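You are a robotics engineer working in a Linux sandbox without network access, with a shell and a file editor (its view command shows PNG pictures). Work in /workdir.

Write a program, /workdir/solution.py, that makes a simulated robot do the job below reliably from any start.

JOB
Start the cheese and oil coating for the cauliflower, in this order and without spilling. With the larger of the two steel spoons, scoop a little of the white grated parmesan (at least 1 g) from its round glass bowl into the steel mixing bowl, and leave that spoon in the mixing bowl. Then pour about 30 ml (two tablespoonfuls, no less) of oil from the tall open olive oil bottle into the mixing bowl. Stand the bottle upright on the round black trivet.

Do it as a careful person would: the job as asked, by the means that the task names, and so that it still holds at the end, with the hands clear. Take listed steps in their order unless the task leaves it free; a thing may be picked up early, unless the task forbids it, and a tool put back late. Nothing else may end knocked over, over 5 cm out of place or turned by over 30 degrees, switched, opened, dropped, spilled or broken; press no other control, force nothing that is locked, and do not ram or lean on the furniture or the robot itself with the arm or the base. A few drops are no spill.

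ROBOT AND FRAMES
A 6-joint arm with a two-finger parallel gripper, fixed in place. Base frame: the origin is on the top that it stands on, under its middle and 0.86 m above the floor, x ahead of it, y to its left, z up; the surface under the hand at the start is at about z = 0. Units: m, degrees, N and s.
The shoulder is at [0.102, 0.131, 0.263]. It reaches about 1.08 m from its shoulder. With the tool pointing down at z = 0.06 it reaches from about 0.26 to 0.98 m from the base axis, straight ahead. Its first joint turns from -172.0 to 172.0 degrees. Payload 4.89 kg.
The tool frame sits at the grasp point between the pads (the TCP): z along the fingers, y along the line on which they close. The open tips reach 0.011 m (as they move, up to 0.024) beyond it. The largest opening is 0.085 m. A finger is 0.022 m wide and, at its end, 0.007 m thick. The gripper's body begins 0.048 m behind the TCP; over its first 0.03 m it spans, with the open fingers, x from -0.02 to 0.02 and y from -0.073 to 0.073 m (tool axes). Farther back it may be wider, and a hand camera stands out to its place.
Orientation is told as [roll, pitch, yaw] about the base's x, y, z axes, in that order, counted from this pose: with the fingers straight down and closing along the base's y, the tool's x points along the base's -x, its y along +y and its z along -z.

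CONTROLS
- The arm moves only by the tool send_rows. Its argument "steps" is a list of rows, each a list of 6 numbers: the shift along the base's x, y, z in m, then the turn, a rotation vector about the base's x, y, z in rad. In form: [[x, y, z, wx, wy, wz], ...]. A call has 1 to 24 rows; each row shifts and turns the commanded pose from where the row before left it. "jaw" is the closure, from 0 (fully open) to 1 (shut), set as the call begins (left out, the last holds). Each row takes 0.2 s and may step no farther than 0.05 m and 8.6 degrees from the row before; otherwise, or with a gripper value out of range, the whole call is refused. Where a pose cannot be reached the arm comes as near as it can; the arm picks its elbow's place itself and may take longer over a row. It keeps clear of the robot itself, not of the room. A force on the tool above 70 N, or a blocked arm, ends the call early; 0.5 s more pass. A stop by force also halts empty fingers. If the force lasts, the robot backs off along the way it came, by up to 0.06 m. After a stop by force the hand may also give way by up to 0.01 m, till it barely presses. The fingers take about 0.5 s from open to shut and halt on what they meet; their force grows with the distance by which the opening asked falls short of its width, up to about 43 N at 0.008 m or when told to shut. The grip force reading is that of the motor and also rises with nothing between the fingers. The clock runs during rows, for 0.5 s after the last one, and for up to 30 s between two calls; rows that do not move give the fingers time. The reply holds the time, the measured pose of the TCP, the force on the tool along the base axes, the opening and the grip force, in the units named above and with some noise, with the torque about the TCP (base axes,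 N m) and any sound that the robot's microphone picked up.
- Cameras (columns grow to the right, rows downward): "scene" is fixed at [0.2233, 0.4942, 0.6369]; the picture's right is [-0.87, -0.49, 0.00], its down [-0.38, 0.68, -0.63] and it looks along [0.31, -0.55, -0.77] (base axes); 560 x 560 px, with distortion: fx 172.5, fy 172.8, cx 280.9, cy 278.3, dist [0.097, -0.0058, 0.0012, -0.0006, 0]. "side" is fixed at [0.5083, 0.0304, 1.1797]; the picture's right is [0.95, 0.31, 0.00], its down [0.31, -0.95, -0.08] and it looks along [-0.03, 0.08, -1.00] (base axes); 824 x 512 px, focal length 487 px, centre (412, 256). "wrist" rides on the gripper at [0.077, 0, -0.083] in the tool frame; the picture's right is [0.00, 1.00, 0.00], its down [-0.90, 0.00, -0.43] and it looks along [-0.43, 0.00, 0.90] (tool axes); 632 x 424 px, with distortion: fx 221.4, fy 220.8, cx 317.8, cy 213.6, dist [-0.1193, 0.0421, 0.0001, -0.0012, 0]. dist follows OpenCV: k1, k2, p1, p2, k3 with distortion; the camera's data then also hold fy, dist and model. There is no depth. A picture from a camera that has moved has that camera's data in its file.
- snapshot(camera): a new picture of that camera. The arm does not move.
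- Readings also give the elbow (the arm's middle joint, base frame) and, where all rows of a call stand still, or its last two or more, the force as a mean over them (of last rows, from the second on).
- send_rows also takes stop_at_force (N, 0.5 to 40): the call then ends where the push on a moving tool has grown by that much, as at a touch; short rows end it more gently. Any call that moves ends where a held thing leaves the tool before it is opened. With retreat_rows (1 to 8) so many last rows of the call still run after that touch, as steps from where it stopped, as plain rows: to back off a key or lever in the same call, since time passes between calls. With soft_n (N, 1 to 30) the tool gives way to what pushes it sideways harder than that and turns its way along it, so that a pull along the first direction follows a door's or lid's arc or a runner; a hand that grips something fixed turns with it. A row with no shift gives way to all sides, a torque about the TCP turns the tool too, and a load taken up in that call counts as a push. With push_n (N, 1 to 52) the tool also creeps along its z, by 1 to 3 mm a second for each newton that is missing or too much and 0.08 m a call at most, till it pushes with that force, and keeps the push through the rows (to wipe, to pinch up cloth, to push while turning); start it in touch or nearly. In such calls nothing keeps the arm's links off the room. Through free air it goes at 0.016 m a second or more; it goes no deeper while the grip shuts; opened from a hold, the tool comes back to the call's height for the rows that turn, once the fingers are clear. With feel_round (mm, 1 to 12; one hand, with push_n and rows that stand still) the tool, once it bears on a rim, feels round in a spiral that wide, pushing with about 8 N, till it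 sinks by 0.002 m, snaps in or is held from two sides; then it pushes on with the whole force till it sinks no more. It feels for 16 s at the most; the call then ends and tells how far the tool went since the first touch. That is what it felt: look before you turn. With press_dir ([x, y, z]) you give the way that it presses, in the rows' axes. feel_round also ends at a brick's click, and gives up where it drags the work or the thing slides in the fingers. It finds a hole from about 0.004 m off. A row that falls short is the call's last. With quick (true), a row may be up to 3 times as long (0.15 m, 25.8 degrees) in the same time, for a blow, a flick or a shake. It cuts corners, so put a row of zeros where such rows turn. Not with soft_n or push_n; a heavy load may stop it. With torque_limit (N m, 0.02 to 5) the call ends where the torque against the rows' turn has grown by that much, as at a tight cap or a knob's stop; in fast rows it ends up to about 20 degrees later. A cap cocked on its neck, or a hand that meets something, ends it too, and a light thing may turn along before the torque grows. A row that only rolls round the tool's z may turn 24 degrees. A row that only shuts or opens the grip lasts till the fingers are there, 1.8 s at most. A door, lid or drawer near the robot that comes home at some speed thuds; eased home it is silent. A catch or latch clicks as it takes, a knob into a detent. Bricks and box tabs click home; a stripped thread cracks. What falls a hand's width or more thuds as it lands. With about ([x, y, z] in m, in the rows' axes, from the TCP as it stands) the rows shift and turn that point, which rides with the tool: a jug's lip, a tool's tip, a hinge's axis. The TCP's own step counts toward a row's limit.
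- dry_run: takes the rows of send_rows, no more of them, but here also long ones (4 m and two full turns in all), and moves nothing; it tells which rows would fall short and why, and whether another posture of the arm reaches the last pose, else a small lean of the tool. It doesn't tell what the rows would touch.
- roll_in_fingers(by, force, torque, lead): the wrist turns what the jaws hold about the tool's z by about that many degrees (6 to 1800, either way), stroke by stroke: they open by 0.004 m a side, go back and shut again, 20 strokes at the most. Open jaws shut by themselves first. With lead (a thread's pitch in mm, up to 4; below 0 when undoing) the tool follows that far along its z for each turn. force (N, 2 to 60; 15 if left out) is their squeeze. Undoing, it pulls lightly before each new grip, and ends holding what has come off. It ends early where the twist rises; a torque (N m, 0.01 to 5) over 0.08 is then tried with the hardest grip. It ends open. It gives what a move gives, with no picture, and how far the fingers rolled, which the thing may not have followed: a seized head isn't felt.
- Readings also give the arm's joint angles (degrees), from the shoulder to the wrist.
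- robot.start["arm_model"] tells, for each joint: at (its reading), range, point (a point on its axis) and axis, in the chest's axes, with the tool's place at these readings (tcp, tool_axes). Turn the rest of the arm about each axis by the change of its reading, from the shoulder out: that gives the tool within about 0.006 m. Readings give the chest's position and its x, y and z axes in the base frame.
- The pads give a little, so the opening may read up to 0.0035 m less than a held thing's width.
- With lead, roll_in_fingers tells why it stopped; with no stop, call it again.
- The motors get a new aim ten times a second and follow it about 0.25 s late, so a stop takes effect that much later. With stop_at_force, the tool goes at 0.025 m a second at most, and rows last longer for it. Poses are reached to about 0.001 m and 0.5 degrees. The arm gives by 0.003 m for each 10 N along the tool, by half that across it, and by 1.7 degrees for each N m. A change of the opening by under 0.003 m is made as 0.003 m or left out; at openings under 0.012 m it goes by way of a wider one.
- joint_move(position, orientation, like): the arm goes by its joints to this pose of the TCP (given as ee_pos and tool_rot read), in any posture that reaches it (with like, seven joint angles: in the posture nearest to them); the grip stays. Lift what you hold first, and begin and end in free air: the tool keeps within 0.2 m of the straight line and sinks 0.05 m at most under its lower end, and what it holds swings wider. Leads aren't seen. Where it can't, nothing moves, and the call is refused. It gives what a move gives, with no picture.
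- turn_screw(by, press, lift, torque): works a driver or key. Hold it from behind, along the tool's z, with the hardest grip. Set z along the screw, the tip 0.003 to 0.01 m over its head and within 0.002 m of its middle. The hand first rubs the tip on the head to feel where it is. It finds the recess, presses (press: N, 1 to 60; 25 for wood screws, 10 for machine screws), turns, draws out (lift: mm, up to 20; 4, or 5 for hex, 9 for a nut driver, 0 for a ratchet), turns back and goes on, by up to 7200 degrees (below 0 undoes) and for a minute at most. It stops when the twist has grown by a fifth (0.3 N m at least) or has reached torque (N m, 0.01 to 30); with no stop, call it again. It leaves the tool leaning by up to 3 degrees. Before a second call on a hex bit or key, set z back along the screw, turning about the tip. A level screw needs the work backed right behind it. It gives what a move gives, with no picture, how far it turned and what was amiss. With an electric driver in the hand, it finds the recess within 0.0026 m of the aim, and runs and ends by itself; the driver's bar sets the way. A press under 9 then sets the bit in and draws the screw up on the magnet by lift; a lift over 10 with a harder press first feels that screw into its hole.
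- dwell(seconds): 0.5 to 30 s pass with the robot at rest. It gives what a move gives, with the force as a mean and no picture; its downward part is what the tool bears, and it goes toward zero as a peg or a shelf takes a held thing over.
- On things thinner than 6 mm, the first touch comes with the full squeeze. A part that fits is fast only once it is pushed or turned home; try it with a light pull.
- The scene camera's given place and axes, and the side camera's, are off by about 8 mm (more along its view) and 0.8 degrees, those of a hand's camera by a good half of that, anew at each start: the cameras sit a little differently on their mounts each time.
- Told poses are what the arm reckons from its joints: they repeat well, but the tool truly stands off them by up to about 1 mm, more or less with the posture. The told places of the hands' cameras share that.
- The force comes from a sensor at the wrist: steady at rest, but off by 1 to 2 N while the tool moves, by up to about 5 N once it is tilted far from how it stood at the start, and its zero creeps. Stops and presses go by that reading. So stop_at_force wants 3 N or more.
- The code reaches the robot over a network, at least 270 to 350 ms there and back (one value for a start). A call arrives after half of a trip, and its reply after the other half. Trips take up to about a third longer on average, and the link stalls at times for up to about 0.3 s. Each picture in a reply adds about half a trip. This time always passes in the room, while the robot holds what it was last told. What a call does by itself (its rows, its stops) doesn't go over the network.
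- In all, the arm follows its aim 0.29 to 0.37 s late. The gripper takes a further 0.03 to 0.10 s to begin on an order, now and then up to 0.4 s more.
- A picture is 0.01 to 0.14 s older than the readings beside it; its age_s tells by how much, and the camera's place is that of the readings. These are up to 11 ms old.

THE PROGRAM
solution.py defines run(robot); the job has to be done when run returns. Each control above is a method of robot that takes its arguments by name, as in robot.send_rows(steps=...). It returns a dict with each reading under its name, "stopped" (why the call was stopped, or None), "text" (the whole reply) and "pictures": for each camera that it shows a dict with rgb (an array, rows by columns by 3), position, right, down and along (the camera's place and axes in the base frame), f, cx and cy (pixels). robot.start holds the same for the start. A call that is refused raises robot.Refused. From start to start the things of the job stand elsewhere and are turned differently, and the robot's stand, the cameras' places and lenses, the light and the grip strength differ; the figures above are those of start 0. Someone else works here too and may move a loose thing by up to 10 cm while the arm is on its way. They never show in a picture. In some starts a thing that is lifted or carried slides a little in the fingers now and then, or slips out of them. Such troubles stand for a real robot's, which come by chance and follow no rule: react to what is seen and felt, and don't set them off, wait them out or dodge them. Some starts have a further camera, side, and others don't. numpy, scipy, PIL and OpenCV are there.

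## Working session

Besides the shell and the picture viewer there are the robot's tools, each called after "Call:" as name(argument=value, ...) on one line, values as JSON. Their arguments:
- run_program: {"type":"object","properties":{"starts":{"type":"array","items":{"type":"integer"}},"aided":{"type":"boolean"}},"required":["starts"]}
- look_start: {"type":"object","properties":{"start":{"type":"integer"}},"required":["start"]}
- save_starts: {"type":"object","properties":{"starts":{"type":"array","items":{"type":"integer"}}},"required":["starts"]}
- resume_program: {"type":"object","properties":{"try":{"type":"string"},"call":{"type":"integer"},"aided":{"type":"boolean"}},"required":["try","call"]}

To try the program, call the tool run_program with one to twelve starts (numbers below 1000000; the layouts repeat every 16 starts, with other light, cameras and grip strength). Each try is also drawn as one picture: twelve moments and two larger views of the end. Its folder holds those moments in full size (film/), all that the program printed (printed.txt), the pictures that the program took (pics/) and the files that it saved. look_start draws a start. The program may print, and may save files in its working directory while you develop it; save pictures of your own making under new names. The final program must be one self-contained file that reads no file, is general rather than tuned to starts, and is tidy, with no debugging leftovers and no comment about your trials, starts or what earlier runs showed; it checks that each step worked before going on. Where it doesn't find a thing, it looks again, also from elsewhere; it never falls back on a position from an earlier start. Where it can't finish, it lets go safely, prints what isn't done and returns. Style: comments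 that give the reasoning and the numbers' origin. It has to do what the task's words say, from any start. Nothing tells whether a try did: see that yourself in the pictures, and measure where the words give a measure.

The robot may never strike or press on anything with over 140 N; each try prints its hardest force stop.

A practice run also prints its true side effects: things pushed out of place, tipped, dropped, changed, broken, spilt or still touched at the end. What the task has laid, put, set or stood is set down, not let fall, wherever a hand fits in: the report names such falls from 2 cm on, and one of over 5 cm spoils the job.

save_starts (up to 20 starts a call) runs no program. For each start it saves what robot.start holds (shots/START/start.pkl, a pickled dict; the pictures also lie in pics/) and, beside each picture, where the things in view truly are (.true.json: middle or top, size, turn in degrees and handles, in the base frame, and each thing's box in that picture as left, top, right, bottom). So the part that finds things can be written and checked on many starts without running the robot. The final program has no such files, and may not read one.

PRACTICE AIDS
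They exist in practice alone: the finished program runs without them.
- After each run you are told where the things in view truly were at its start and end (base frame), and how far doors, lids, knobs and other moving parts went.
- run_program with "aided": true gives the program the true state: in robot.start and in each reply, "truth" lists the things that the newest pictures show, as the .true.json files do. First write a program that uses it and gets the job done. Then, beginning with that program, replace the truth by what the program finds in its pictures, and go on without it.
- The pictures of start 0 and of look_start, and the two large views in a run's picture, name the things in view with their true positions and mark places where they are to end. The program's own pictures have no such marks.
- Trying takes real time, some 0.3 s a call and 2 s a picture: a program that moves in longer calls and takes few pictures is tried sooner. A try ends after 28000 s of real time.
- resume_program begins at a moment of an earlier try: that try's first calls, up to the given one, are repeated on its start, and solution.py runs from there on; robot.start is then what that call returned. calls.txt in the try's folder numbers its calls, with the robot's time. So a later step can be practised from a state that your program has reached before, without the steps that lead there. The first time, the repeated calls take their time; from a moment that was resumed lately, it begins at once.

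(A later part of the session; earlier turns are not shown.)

```bash
cd /workdir; echo ------; cat dev/p1_arm.py
```

```text
------
from itertools import combinations

import cv2
import numpy as np
from scipy.ndimage import gaussian_filter1d
from scipy.optimize import least_squares
from scipy.spatial.transform import Rotation


class Trouble(Exception):
    """A step did not work out; the message says what was seen or felt."""


# ---------------------------------------------------------------- geometry

X, Y, UP = np.eye(3)
TOOL_AT_ZERO = np.diag([-1.0, 1.0, -1.0])     # the tool's axes where tool_rot reads 0, 0, 0


def sin(degrees):
    return np.sin(np.radians(degrees))


def cos(degrees):
    return np.cos(np.radians(degrees))


def wrap(degrees, period=360.0):
    return (degrees + period / 2) % period - period / 2


def heading(azimuth):
    return np.stack([cos(azimuth), sin(azimuth), np.zeros(np.shape(azimuth))], -1)


def azimuth_of(vector):
    return np.degrees(np.arctan2(vector[1], vector[0]))


def flat(point):
    return np.array([point[0], point[1], 0.0])


def turn(axis, degrees):
    return Rotation.from_rotvec(np.radians(degrees) * np.asarray(axis, float)).as_matrix()


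def pose(position, axes):
    T = np.eye(4)
    T[:3, :3], T[:3, 3] = axes, position
    return T


def shifted(T, by):
    return pose(T[:3, 3] + by, T[:3, :3])


def apply(T, points):
    return points @ T[:3, :3].T + T[:3, 3]


def step_between(A, B):
    """Shift (m) and rotation vector (rad) that lead from pose A to pose B, in base axes."""
    return B[:3, 3] - A[:3, 3], Rotation.from_matrix(B[:3, :3] @ A[:3, :3].T).as_rotvec()


def apart(A, B):
    """Distance (m) and angle (degrees) between two poses."""
    shift, spin = step_between(A, B)
    return np.linalg.norm(shift), np.degrees(np.linalg.norm(spin))


def blend(A, B, share):
    shift, spin = step_between(A, B)
    return pose(A[:3, 3] + share * shift, Rotation.from_rotvec(share * spin).as_matrix() @ A[:3, :3])


def line(A, B, count=6):
    return [blend(A, B, share) for share in np.linspace(0, 1, count)]


def fingers_down(azimuth, lean=0.0):
    """Tool axes with the fingers leaning toward the azimuth and the camera on the far side from it."""
    return turn(UP, azimuth) @ turn(Y, -lean) @ TOOL_AT_ZERO


def fingers_level(azimuth, dip=0.0):
    """Tool axes with the fingers along the azimuth and dipped, closing sideways, the camera on top."""
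    return turn(UP, azimuth) @ turn(Y, dip) @ np.column_stack([UP, -Y, X])


# ---------------------------------------------------------------- the arm

# Link lengths and joint ranges as arm_model gives them (its third joint is a dummy).
SHOULDER = np.array([0.06, 0.0, 0.263])
UPPER_ARM, FOREARM, WRIST_SIDE, WRIST_DROP, HAND = 0.425, 0.392, 0.134, 0.100, 0.242
JOINT_RANGE = np.array([[-170, 170], [-95, 112], [2, 164], [-66, 273], [-170, 170], [-175, 175]])
# The wrist has two postures. With level fingers the usual one hangs the forearm's end 0.1 m
# under the tool, in the table; the flipped one carries it 0.1 m above.
USUAL, FLIPPED = 1, -1
CAMERA = np.array([0.077, 0.0, -0.083])       # tool frame, from the robot's description
CAMERA_LEAN = 25.5                            # degrees from the tool's z toward the fingers
FULL_OPENING = 0.085
TIP_REACH = 0.024                             # nearly shut finger tips beyond the TCP
CLUTTER = 0.05                                # dishes and utensils on the table are lower than this


def joints_for(T, posture):
    """The six joint angles for a tool pose, or None where it is out of reach or near a limit."""
    z = T[:3, 2]
    wrist = T[:3, 3] - HAND * z - SHOULDER
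    radius = np.hypot(wrist[0], wrist[1])
    if radius < WRIST_SIDE + 0.05:
        return None
    base = azimuth_of(wrist) - np.degrees(np.arcsin(WRIST_SIDE / radius))
    ahead, left = heading(base), heading(base + 90)
    bend = posture * np.degrees(np.arccos(np.clip(z @ left, -1, 1)))
    if not 14 < abs(bend) < 166:              # a stretched wrist is singular
        return None
    swing = np.degrees(np.arctan2(-posture * z[2], posture * z @ ahead))
    drop = sin(swing) * ahead + cos(swing) * UP
    end = wrist - WRIST_SIDE * left - WRIST_DROP * drop
    stretch = (end @ end - UPPER_ARM ** 2 - FOREARM ** 2) / (2 * UPPER_ARM * FOREARM)
    if abs(stretch) > cos(12):                # so is a stretched elbow
        return None
    elbow = np.degrees(np.arccos(stretch))
    lift = np.degrees(np.arctan2(end @ ahead, end[2])
                      - np.arctan2(FOREARM * sin(elbow), UPPER_ARM + FOREARM * cos(elbow)))
    middle = JOINT_RANGE[3].mean()
    q = np.array([wrap(base), lift, elbow, middle + wrap(lift + elbow + 90 - swing - middle), bend,
                  np.degrees(np.arctan2(T[:3, 0] @ np.cross(drop, z), -T[:3, 0] @ drop))])
    return q if np.all(q > JOINT_RANGE[:, 0] + 4) and np.all(q < JOINT_RANGE[:, 1] - 4) else None


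def links(q):
    """The tool's pose for six joint angles, and balls (x, y, z, radius) that wrap forearm and wrist."""
    ahead, left = heading(q[0]), heading(q[0] + 90)
    elbow = SHOULDER + UPPER_ARM * (sin(q[1]) * ahead + cos(q[1]) * UP)
    end = elbow + FOREARM * (sin(q[1] + q[2]) * ahead + cos(q[1] + q[2]) * UP)
    swing = q[1] + q[2] - q[3] + 90
    drop = sin(swing) * ahead + cos(swing) * UP
    z = sin(q[4]) * (cos(swing) * ahead - sin(swing) * UP) + cos(q[4]) * left
    x = -cos(q[5]) * drop + sin(q[5]) * np.cross(drop, z)
    knee = end + WRIST_SIDE * left
    wrist = knee + WRIST_DROP * drop
    # The housings are 0.08 m thick and their caps stand 0.06 m beyond the axes' crossings.
    centres = [end + share * (elbow - end) for share in (0.15, 0.3, 0.5)]
    centres += [end - 0.025 * left, end + 0.06 * left, knee - 0.025 * drop, knee + 0.04 * drop]
    centres += [wrist + along * z for along in (-0.025, 0.03, 0.08, 0.125)]
    return (pose(wrist + HAND * z, np.column_stack([x, np.cross(z, x), z])),
            np.column_stack([centres, np.full(len(centres), 0.05)]))


def hand_balls(opening):
    """Balls in the tool frame that wrap palm, knuckles and camera, but not the pads."""
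    wide = 0.030 + 0.3 * opening              # the knuckles reach 0.073 m when fully open
    return np.array([[0, 0, -0.082, 0.042], [0, wide, -0.04, 0.022], [0, -wide, -0.04, 0.022],
                     [*CAMERA, 0.026], [0.045, 0, -0.105, 0.025]])


def clearance(balls, posts, floor=CLUTTER):
    """Least gap between balls and the floor height or upright cylinders (x, y, radius, height)."""
    gap = np.min(balls[:, 2] - balls[:, 3]) - floor
    for x, y, radius, height in posts:
        aside = np.maximum(np.hypot(balls[:, 0] - x, balls[:, 1] - y) - radius, 0)
        gap = min(gap, np.min(np.hypot(aside, np.maximum(balls[:, 2] - height, 0)) - balls[:, 3]))
    return gap


def carried(T, balls):
    return np.column_stack([apply(T, balls[:, :3]), balls[:, 3]])


class Arm:
    """Keeps the commanded pose and turns paths of tool poses into calls of send_rows."""

    def __init__(self, robot):
        self.robot = robot
        self.note(robot.start)
        self.aim = self.tool.copy()

    def note(self, reply):
        self.reply = reply
        axes = Rotation.from_euler('xyz', reply['tool_rot'], degrees=True).as_matrix() @ TOOL_AT_ZERO
        self.tool = pose(reply['ee_pos'], axes)
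        self.joints = np.delete(reply['joint angles'], 2)
        self.posture = USUAL if self.joints[4] > 0 else FLIPPED
        self.gap = reply['finger_gap']
        return reply

    def send(self, poses, **options):
        """One call with a row for each pose. Tells whether it ran through and the tool arrived."""
        rows = [np.concatenate(step_between(A, B)).tolist() for A, B in zip([self.aim] + poses, poses)]
        stopped = self.note(self.robot.send_rows(steps=rows, **options))['stopped']
        distance, angle = apart(self.tool, poses[-1])
        arrived = not stopped and distance < 0.008 and angle < 3
        self.aim = (poses[-1] if arrived else self.tool).copy()
        return arrived

    def follow(self, path, speed=0.2, spin=38.0, **options):
        """Pass through the poses at up to speed (m/s) and spin (degrees/s).

        The arm rests between calls, so each call eases in and out by itself.
        """
        path = [self.aim] + list(path)
        spans = np.array([apart(A, B) for A, B in zip(path, path[1:])]) / [speed, spin]
        clock = np.concatenate([[0], np.cumsum(spans.max(1) + 1e-6)])
        calls = int(np.ceil(clock[-1] / 4.2))             # 24 rows of 0.2 s, less the easing
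        for call in range(calls):
            count = int(np.ceil(clock[-1] / calls / 0.2)) + 2
            pace = np.minimum(np.minimum(np.arange(count), np.arange(count)[::-1]) + 1, 3)
            times = (call + np.cumsum(pace) / pace.sum()) * clock[-1] / calls
            places = np.interp(times, clock, np.arange(len(path)))
            starts = np.minimum(places.astype(int), len(path) - 2)
            if not self.send([blend(path[i], path[i + 1], at - i) for i, at in zip(starts, places)], **options):
                return False
        return True

    def go(self, path, speed=0.2, spin=38.0, **options):
        if not self.follow(path, speed, spin, **options):
            raise Trouble(f"the arm did not arrive ({self.reply['stopped'] or 'it fell short'})")

    def grip(self, opening):
        """Set the fingers; an opening of 0 squeezes with all their force."""
        self.send([self.aim] * 2, jaw=float(np.clip(1 - opening / FULL_OPENING, 0, 1)))

    def change_posture(self, T, posture):
        angles = np.degrees(Rotation.from_matrix(T[:3, :3] @ TOOL_AT_ZERO.T).as_euler('xyz'))
        self.note(self.robot.joint_move(position=T[:3, 3].tolist(), orientation=angles.tolist(),
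                                        like=np.insert(joints_for(T, posture), 2, 0).tolist()))
        arrived = apart(self.tool, T)[0] < 0.008 and self.posture == posture
        self.aim = (T if arrived else self.tool).copy()
        if not arrived:
            raise Trouble('the wrist did not turn over')

    def bearing(self, seconds=0.5):
        """Mean upward force on the resting tool. Its zero jumps with each move, so only changes count."""
        return self.note(self.robot.dwell(seconds=seconds))['mean force'][2]

    def swing_to(self, T):
        """The tool's path when all joints turn evenly; it cannot wind up a joint or cross the base."""
        start, goal = joints_for(self.aim, self.posture), joints_for(T, self.posture)
        if goal is None:
            return None
        start = self.joints if start is None else start
        count = 2 + int(np.abs(goal - start).max() / 5)
        return [links(q)[0] for q in np.linspace(start, goal, count)[1:-1]] + [T]


def viewpoint(target, azimuth, distance, slant):
    """Tool pose whose camera faces the target along the azimuth, slant degrees off straight down."""
    axes = fingers_down(azimuth, slant - CAMERA_LEAN)
    sight = sin(slant) * heading(azimuth) - cos(slant) * UP
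    return pose(target - distance * sight - axes @ CAMERA, axes)
```

```bash
cd /workdir; wc dev/p2_vis.py; sed -n 1,420p dev/p2_vis.py
```

```text
  554  3808 29369 dev/p2_vis.py


# ---------------------------------------------------------------- pictures

def blur(image, sigma):
    return cv2.GaussianBlur(image, (0, 0), sigma)


def box(xs, ys, zs):
    return np.array([[x, y, z] for x in xs for y in ys for z in zs], float)


def hand_parts(opening):
    """Convex parts of the hand that show in its camera, as corner points in the tool frame."""
    parts = [box((-0.02, 0.033), (-0.036, 0.036), (-0.07, -0.058))]
    for side in (-1, 1):
        pad = side * (opening / 2 + np.array([-0.001, 0.009]))
        parts.append(box((-0.012, 0.012), pad, (-0.03, TIP_REACH - 1.7 * opening ** 2)))
        parts.append(np.vstack([box((-0.019, 0.019), pad + side * np.array([-0.002, 0.014]), (-0.03,)),
                                box((-0.019, 0.019), (side * 0.01, side * 0.07), (-0.07,))]))
    return parts


class View:
    """One picture of the hand camera. Its place is the told one, corrected by the shared mount."""

    def __init__(self, picture, mount, tool, blocking):
        self.rgb = picture['rgb'].astype(np.float32)
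        self.grey = np.log(self.rgb.mean(2) + 10)         # in logs, contrast does not depend on the light
        axes = np.column_stack([picture['right'], picture['down'], picture['along']])
        self.told = pose(picture['position'], Rotation.from_matrix(axes).as_matrix())
        self.focal = np.array([picture['f'], picture.get('fy', picture['f'])])
        self.middle = np.array([picture['cx'], picture['cy']])
        self.lens = picture.get('dist', np.zeros(5))
        self.mount, self.tool = mount, tool
        self.slopes = cv2.merge([cv2.Sobel(blur(self.grey, 0.7), cv2.CV_32F, *order, scale=1 / 8)
                                 for order in ((1, 0), (0, 1))])
        self.free = self.free_of([apply(tool, part) for part in blocking])

    @property
    def camera(self):
        return self.told @ self.mount

    def pixels(self, points):
        """Column and row of base-frame points, by OpenCV's lens model."""
        camera = self.camera
        seen = (points - camera[:3, 3]) @ camera[:3, :3]
        depth = np.maximum(seen[..., 2], 0.2 * np.abs(seen[..., :2]).max(-1) + 1e-6)   # behind means far outside
        x, y = seen[..., 0] / depth, seen[..., 1] / depth
        r2 = np.minimum(x * x + y * y, 5.0)               # the picture's corners lie at about 3
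        k1, k2, p1, p2, k3 = self.lens
        gain = 1 + r2 * (k1 + r2 * (k2 + r2 * k3))
        bent = [x * gain + 2 * p1 * x * y + p2 * (r2 + 2 * x * x), y * gain + p1 * (r2 + 2 * y * y) + 2 * p2 * x * y]
        return (np.stack(bent, -1) * self.focal + self.middle).astype(np.float32)

    def free_of(self, parts):
        """A picture that is 1 where none of these convex parts is in the way."""
        blocked = np.zeros(self.grey.shape, np.uint8)
        for corners in parts:
            edges = corners[:, None, None] + np.linspace(0, 1, 5)[:, None] * (corners[None] - corners[:, None])[:, :, None]
            cv2.fillConvexPoly(blocked, cv2.convexHull(self.pixels(edges).reshape(-1, 2).astype(np.int32)), 1)
        blocked[[0, -1]] = blocked[:, [0, -1]] = 1
        return 1 - cv2.dilate(blocked, np.ones((7, 7))).astype(np.float32)


def read(image, pixels):
    """The image's values at an array of pixel places; 0 outside."""
    rows = pixels.reshape(-1, pixels.shape[-2], 2)
    parts = [cv2.remap(image, rows[at:at + 30000], None, cv2.INTER_LINEAR) for at in range(0, len(rows), 30000)]
    return np.concatenate(parts).reshape(pixels.shape[:-1] + image.shape[2:])


def level_grid(centre, half, step):
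    """Points of a level square round the centre; columns run along x and rows along y."""
    ticks = np.arange(-round(half / step), round(half / step) + 1) * step
    return centre + ticks[None, :, None] * X + ticks[:, None, None] * Y


def table_ties(views, centre):
    """Patches of the table's grain that two views share, as (view, view, ray, ray) in camera axes."""
    step, patch, slack = 0.0015, 16, 10                   # 5 cm patches may be 15 mm apart
    grid = level_grid(flat(centre), 0.75, step)
    maps = []
    for view in views:
        pixels, eye = view.pixels(grid), view.camera[:3, 3]
        grain = read(view.grey, pixels)
        usable = (read(view.free, pixels) > 0.99) & (np.linalg.norm(grid - flat(eye), axis=2) < 1.3 * eye[2])
        maps.append((np.tanh((blur(grain, 1.2) - blur(grain, 6)) / 0.05),
                     cv2.erode(usable.astype(np.uint8), np.ones((49, 49)), borderValue=0)))
    ties, wide = [], patch + slack
    for i, j in combinations(range(len(views)), 2):
        (first, usable), (second, usable_too) = maps[i], maps[j]
        for row, column in 24 * np.argwhere((usable & usable_too)[::24, ::24]):
            if min(row, column) < wide or max(row, column) >= len(grid) - wide:
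                continue
            match = cv2.matchTemplate(second[row - wide:row + wide + 1, column - wide:column + wide + 1],
                                      first[row - patch:row + patch + 1, column - patch:column + patch + 1],
                                      cv2.TM_CCOEFF_NORMED)
            _, best, _, (u, v) = cv2.minMaxLoc(match)
            if best < 0.5 or not (0 < u < 2 * slack and 0 < v < 2 * slack):
                continue
            m = match[v - 1:v + 2, u - 1:u + 2]
            twist = (m[0, 0] + m[2, 2] - m[0, 2] - m[2, 0]) / 4
            curve = np.array([[m[1, 0] + m[1, 2] - 2 * best, twist], [twist, m[0, 1] + m[2, 1] - 2 * best]])
            if np.linalg.eigvalsh(curve)[1] > -0.02:      # a mere line fixes one direction only
                continue
            offset = [u - slack, v - slack] - np.linalg.solve(curve, [m[1, 2] - m[1, 0], m[2, 1] - m[0, 1]]) / 2
            point = grid[row, column]
            ties.append((i, j, apply(np.linalg.inv(views[i].camera), point),
                         apply(np.linalg.inv(views[j].camera), point + flat(offset * step))))
    return ties


def calibrate(views, mount):
    """Set the mount's error (some 5 mm and half a degree) so that the views agree on the table top.

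    Returns the number of patches that then agree within a millimetre.
    """
    told = np.array([view.told for view in views])
    error, agreeing = np.zeros(6), 0
    for _ in range(2):
        ties = table_ties(views, told[:, :3, 3].mean(0))
        if len(ties) < 30:
            break
        first, second, first_ray, second_ray = map(np.array, zip(*ties))

        def misses(error):
            cameras = told @ pose(error[:3], Rotation.from_rotvec(error[3:]).as_matrix())
            spots = []
            for which, rays in ((first, first_ray), (second, second_ray)):
                eye, ray = cameras[which, :3, 3], np.einsum('nij,nj->ni', cameras[which, :3, :3], rays)
                spots.append(eye[:, :2] - ray[:, :2] * eye[:, 2:] / ray[:, 2:])
            # The last terms keep the error near its stated size where the views leave it open.
            return np.concatenate([1000 * (spots[0] - spots[1]).ravel(), error / 0.01])

        for scale in (3, 1, 0.5):                         # mm; things on the table and the floor are outliers
            error = least_squares(misses, error, loss='cauchy', f_scale=scale, x_scale=0.01).x
        mount[:] = pose(error[:3], Rotation.from_rotvec(error[3:]).as_matrix())
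        agreeing = np.sum(np.linalg.norm(misses(error)[:-6].reshape(-1, 2), axis=1) < 1)
    return agreeing


# ---------------------------------------------------------------- the things' shapes

def strokes(points, length):
    """A polyline cut into even strokes of about that length: an array [stroke, end, xyz]."""
    way = np.concatenate([[0], np.cumsum(np.linalg.norm(np.diff(points, axis=0), axis=1))])
    marks = np.linspace(0, way[-1], max(2, round(way[-1] / length) + 1))
    points = np.column_stack([np.interp(marks, way, column) for column in points.T])
    return np.stack([points[:-1], points[1:]], 1)


def ring(radius, height):
    return strokes(radius * heading(np.linspace(0, 360, 91)) + height * UP, radius / 10)


# All sizes are measured in close pictures of the things. Each thing's origin is on the table under its middle.
BOWL_RADIUS, BOWL_HEIGHT = 0.080, 0.078
GLASS_RADIUS, GLASS_HEIGHT, HEAP_RADIUS, HEAP_HEIGHT = 0.053, 0.044, 0.038, 0.022
TRIVET_RADIUS, TRIVET_HEIGHT = 0.090, 0.018
CAULIFLOWER_RADIUS, CAULIFLOWER_HEIGHT = 0.085, 0.11
RIMS = {'mixing bowl': ring(BOWL_RADIUS, BOWL_HEIGHT),
        'parmesan': np.vstack([ring(GLASS_RADIUS - 0.001, GLASS_HEIGHT), ring(HEAP_RADIUS, HEAP_HEIGHT)]),
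        'trivet': ring(TRIVET_RADIUS - 0.001, TRIVET_HEIGHT - 0.002)}

# The large spoon as it lies, handle to tip: place along it, half width, height of the edge.
# The teaspoon is a quarter shorter, so this outline does not fit it.
SPOON_EDGE = np.array([[-95, 0, 2], [-93, 4, 2], [-86, 6.4, 2], [-50, 5.4, 4], [-20, 4, 9], [10, 2.6, 15],
                       [30, 2.5, 15], [34, 6, 13], [40, 12, 12], [50, 17.5, 11], [62, 19.5, 11],
                       [74, 18, 11], [86, 12, 12], [93, 5, 12], [95, 0, 12]]) / 1000
SPOON = strokes(np.vstack([SPOON_EDGE, SPOON_EDGE[-2::-1] * [1, -1, 1]]), 0.004)
SPOON_HANDLE, SPOON_BOWL = SPOON[SPOON[:, 0, 0] < 0.03], SPOON[SPOON[:, 0, 0] >= 0.03]
SPOON_TIP = SPOON_EDGE[-1]
# No edges are expected 13 mm beside the spoon or in line with it; ribs and long edges fail that.
ROUND_SPOON = np.vstack([strokes(SPOON_EDGE[2:-2] * [1, side, 1] + side * 0.013 * Y, 0.008) for side in (-1, 1)]
                        + [strokes(np.array([[0.105, side, 0], [0.135, side, 0]]) * [end, 0.004, 1], 0.008)
                           for side in (-1, 1) for end in (-1, 1)])

# The bottle, foot to mouth: height, half width across the flats, radius of the corners.
BOTTLE_SHAPE = np.array([[4, 29.7, 11], [186, 29.7, 11], [194, 29.4, 11], [202, 27.6, 11], [212, 21.9, 12],
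                         [222, 16.6, 15], [230, 13.8, 13.8], [286, 13.8, 13.8]]) / 1000
BOTTLE_WIDTH, BOTTLE_HEIGHT, BOTTLE_WALL = 0.061, 0.288, 0.0023
LABELS = {1: (0.026, 0.167), -1: (0.022, 0.147)}      # half width and top of the front (+x) and the back label


def on_spoon(along):
    """The point of the spoon's midline at that place."""
    return np.array([along, 0, np.interp(along, SPOON_EDGE[:, 0], SPOON_EDGE[:, 2])])


def spoon_at(centre, azimuth, ahead, height, pitch):
    """The spoon's pose with its tip that far ahead of the centre and that high, pitched tip down."""
    axes = turn(UP, azimuth) @ turn(Y, pitch)
    return pose(flat(centre) + ahead * heading(azimuth) + height * UP - axes @ SPOON_TIP, axes)


def bottle_section(height, normal, inset=0.0):
    """The point of the bottle's rounded square at a height where its wall faces that way (radians)."""
    half, corner = (np.interp(height, BOTTLE_SHAPE[:, 0], BOTTLE_SHAPE[:, k]) - inset for k in (1, 2))
    return np.stack(np.broadcast_arrays(*[(half - corner) * np.sign(part) + corner * part
                                          for part in (np.cos(normal), np.sin(normal))], height), -1)


def bottle_outline(view, poses):
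    """The bottle's two side contours as this view sees them, for each pose."""
    heights = np.concatenate([np.arange(4, 180, 11), np.arange(180, 236, 3), np.arange(236, 287, 8)]) / 1000
    eye = np.einsum('nji,nj->ni', poses[:, :3, :3], view.camera[:3, 3] - poses[:, :3, 3])[:, None]
    bearing, distance = np.arctan2(eye[..., 1], eye[..., 0]), np.hypot(eye[..., 0], eye[..., 1])
    sides = []
    for side in (-1, 1):
        normal = bearing + side * np.pi / 2 + 0 * heights
        for _ in range(3):                    # the contour lies where the wall's tangent plane meets the eye
            facing = np.stack([np.cos(normal), np.sin(normal), 0 * normal], -1)
            low, high = ((bottle_section(heights + by, normal) * facing).sum(-1) for by in (-0.003, 0.003))
            reach = (low + high) / 2 + (high - low) / 0.006 * (eye[..., 2] - heights)
            normal = bearing + side * np.arccos(np.clip(reach / distance, -1, 1))
        contour = bottle_section(heights, normal)
        sides.append(np.stack([contour[:, :-1], contour[:, 1:]], 2))
    return np.einsum('nij,nsej->nsei', poses[:, :3, :3], np.concatenate(sides, 1)) + poses[:, None, None, :3, 3]


# What each thing blocks of the picture when it is held (convex parts), and balls that wrap it.
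HIDES = {'spoon': [box((-0.095, 0.035), (-0.007, 0.007), (0, 0.016)), SPOON_BOWL[::3, 0] * [1.05, 1.15, 1.3]],
         'bottle': [bottle_section(np.array(heights)[:, None], np.radians(np.arange(15, 360, 30))).reshape(-1, 3)
                    for heights in ((0.0, 0.19, 0.202, 0.228), (0.228, BOTTLE_HEIGHT))]}
WRAPS = {'spoon': np.array([[*on_spoon(along), 0.012 if along < 0.04 else 0.02]
                            for along in (-0.088, -0.06, -0.035, -0.01, 0.02, 0.05, 0.078)]),
         'bottle': np.array([[0, 0, height, radius] for height, radius in (
             (0.025, 0.04), (0.07, 0.04), (0.11, 0.04), (0.15, 0.04), (0.19, 0.036), (0.225, 0.022), (0.255, 0.017),
             (0.28, 0.017))])}


# ---------------------------------------------------------------- matching shapes to pictures

FAINT = 0.03                                  # slope of the log brightness per pixel that wood grain reaches


def edge_match(view, outline):
    """For each stroke, how well an edge of the picture runs along it (-1 to 1), and whether it is seen."""
    ends = view.pixels(outline)
    middle, along = ends.mean(-2), ends[..., 1, :] - ends[..., 0, :]
    along /= np.linalg.norm(along, axis=-1, keepdims=True) + 1e-6
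    slope = read(view.slopes, middle)
    across = slope[..., 0] * along[..., 1] - slope[..., 1] * along[..., 0]
    lengthwise = (slope * along).sum(-1)
    return (np.abs(across) - np.abs(lengthwise)) / (np.hypot(across, lengthwise) + 2 * FAINT), read(view.free, middle)


def outline_score(views, outline, enough=0.6):
    """Mean edge match of outlines [..., stroke, end, xyz], which may be given as a function of the view.

    It is cut where less than enough of an outline shows, for a mostly hidden one proves little.
    """
    total = seen = 0
    for view in views:
        match, free = edge_match(view, outline(view) if callable(outline) else outline)
        total, seen = total + (match * free).mean(-1), seen + free.mean(-1)
    return total / np.maximum(seen, enough)


def poses_of(rows):
    """Poses for rows of x, y, z, azimuth, pitch and roll."""
    T = np.tile(np.eye(4), (len(rows), 1, 1))
    T[:, :3, :3], T[:, :3, 3] = Rotation.from_euler('ZYX', rows[:, 3:], degrees=True).as_matrix(), rows[:, :3]
    return T


def placed(poses, outline):
    return np.einsum('nij,sej->nsei', poses[:, :3, :3], outline) + poses[:, None, None, :3, 3]


def fit(score, start, slack, pivot=(0, 0, 0), rounds=9):
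    """The pose near start with the best score, and that score. The score takes many poses at once.

    Slack gives the likely shifts (m) and turns about the pivot (degrees) in the thing's own axes.
    Each round tries a cloud of poses and shrinks it, so that near false peaks are passed over.
    """
    random = np.random.default_rng(0)
    best, spread, pivot = np.zeros(6), np.array(slack, float), pose(pivot, np.eye(3))
    for _ in range(rounds):
        rows = best + spread * np.vstack([np.zeros(6), random.normal(size=(40 * np.count_nonzero(slack), 6))])
        poses = start @ pivot @ poses_of(rows) @ np.linalg.inv(pivot)
        scores = score(poses)
        best, spread = rows[np.argmax(scores)], 0.68 * spread
    return poses[np.argmax(scores)], scores.max()


def best_of(hits):
    return max(hits, key=lambda hit: hit[1])


def from_above(views, grid, measure):
    """Mean over the views of measure(view, pixels) on a level grid. Near, steep views count most."""
    total = weight = 0
    for view in views:
        pixels, offset = view.pixels(grid), view.camera[:3, 3] - grid
        sharpness = offset[..., 2] / (offset * offset).sum(-1)        # pixels per metre, but for a factor
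        steep = np.hypot(offset[..., 0], offset[..., 1]) < 2 * offset[..., 2]
        share = read(view.free, pixels) * steep * sharpness ** 2
        total, weight = total + share * measure(view, pixels), weight + share
    return total / np.maximum(weight, 1e-6)


def edge_direction(view, pixels):
    """Edges as complex numbers with twice their angle, so that dark-to-light equals light-to-dark."""
    down, right = np.gradient(blur(read(view.grey, pixels), 0.8))
    slope = right + 1j * down
    return slope ** 2 / (np.abs(slope) ** 2 + FAINT ** 2)


def whiteness(view, pixels):
    """1 for white food, 0 for what is less than half as bright in its weakest colour."""
    white = max(np.percentile(view.rgb.min(2), 99.5), 170)
    return np.clip((read(view.rgb, pixels).min(-1) / white - 0.5) / 0.3, 0, 1)


def greenness(view, pixels):
    """Near 1 on the labels' deep green, 0 on oil and on the pale glass."""
    colour = np.log(read(view.rgb, pixels) + 10)
    return np.clip((colour[..., 1] - colour[..., [0, 2]].max(-1) - 0.1) / 0.15, 0, 1)


def stands_out(view, pixels, step):
    """1 where the picture differs from the median colour round it: on small things, not along big edges."""
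    colour = (45 * np.log(read(view.rgb, pixels) + 10)).astype(np.uint8)
    usual = cv2.medianBlur(colour, 2 * round(0.035 / step) + 1)
    return np.tanh(np.abs(colour - usual.astype(np.float32)).max(-1) / 45 / 0.2)


def gather(image, points, step, weights=1.0):
    """Weighted mean of a level grid's image over these points, with their origin at each cell."""
    cells = np.round(points[:, 1::-1] / step).astype(int)
    half = np.abs(cells).max()
    kernel = np.zeros((2 * half + 1,) * 2, np.float32)
    np.add.at(kernel, tuple(cells.T + half), weights / len(cells))
    return cv2.filter2D(image.astype(np.float32), -1, kernel, borderType=cv2.BORDER_CONSTANT)


def band(inner, outer):
    points = level_grid(np.zeros(3), outer, 0.001).reshape(-1, 3)
    radii = np.linalg.norm(points, axis=1)
    return points[(radii >= inner) & (radii <= outer)]


def outline_map(edges, outline, step):
    """How well the edge directions fit the outline with its origin at each cell."""
    along = outline[:, 1] - outline[:, 0]
    expected = -np.exp(2j * np.arctan2(along[:, 1], along[:, 0]))
    return sum(gather(part(edges), outline.mean(1), step, part(expected)) for part in (np.real, np.imag))


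def peaks(scores, count, spacing):
    """Row and column of the highest cells that lie at least spacing cells apart."""
    scores = scores.astype(np.float32)
    for _ in range(count):
        column, row = cv2.minMaxLoc(scores)[3]
        yield row, column
        cv2.circle(scores, (column, row), int(spacing), -1e9, -1)


def search_grid(centre, half, height, margin):
    step = float(np.clip(half / 100, 0.0015, 0.0025))     # about a pixel, in close and in far views
    return level_grid(flat(centre) + height * UP, half + margin, step), step


def standing(point, azimuth=0.0):
    return pose(flat(point), turn(UP, azimuth))


# ---------------------------------------------------------------- finding the things
# Each finder searches a square round a centre and returns the thing's pose and a score.

def fit_rim(views, name, near):
    return fit(lambda poses: outline_score(views, placed(poses, RIMS[name])), standing(near),
               [0.002, 0.002, 0, 0, 0, 0], rounds=6)


def find_bowl(views, centre, half):
    grid, step = search_grid(centre, half, BOWL_HEIGHT, BOWL_RADIUS)
    scores = outline_map(from_above(views, grid, edge_direction), RIMS['mixing bowl'], step)
    return best_of(fit_rim(views, 'mixing bowl', grid[cell]) for cell in peaks(scores, 3, 0.03 / step))


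def find_trivet(views, centre, half):
    """A ring whose inside is filled with parallel ribs."""
    grid, step = search_grid(centre, half, TRIVET_HEIGHT - 0.002, TRIVET_RADIUS)
    edges = from_above(views, grid, edge_direction)
    ribs = np.hypot(*(gather(part(edges), band(0, 0.07), step) for part in (np.real, np.imag)))
    cell = next(peaks(outline_map(edges, RIMS['trivet'], step) + np.minimum(ribs, 0.4), 1, 1))
    T, score = fit_rim(views, 'trivet', grid[cell])
    return T, score * min(1, ribs[cell] / 0.2)


def find_parmesan(views, centre, half):
    """A round white heap inside a glass rim. Salt, butter and timer are smaller or lack the rim."""
    grid, step = search_grid(centre, half, HEAP_HEIGHT, GLASS_RADIUS)
    white = from_above(views, grid, whiteness)
    heap = gather(white, band(0.6 * HEAP_RADIUS, 0.9 * HEAP_RADIUS), step) - gather(white, band(0.044, 0.055), step)
    fits = [(fit_rim(views, 'parmesan', grid[cell]), heap[cell]) for cell in peaks(heap, 4, 0.04 / step)]
    return best_of((T, score * share) for (T, score), share in fits)


def find_cauliflower(views, centre, half):
    grid, step = search_grid(centre, half, 0.6 * CAULIFLOWER_HEIGHT, CAULIFLOWER_RADIUS)
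    white = from_above(views, grid, whiteness)
    scores = gather(white, band(0, 0.065), step) - gather(white, band(0.085, 0.11), step)
    cell = next(peaks(scores, 1, 1))
    return standing(grid[cell]), scores[cell]


def spoon_score(views, poses):
    """The worse of handle and bowl counts most, for many things have a long edge or a round one."""
    handle, bowl, around = (outline_score(views, placed(poses, part)) for part in (SPOON_HANDLE, SPOON_BOWL, ROUND_SPOON))
    return (handle + bowl + np.minimum(handle, bowl)) / 3 - np.maximum(around, 0)


def lying_spoons(views, centre, half):
    """Where the large spoon may lie flat: poses and scores, best first."""
    grid, step = search_grid(centre, half, 0.009, SPOON_TIP[0])
    marks = from_above(views, grid, lambda view, pixels: stands_out(view, pixels, step))
```

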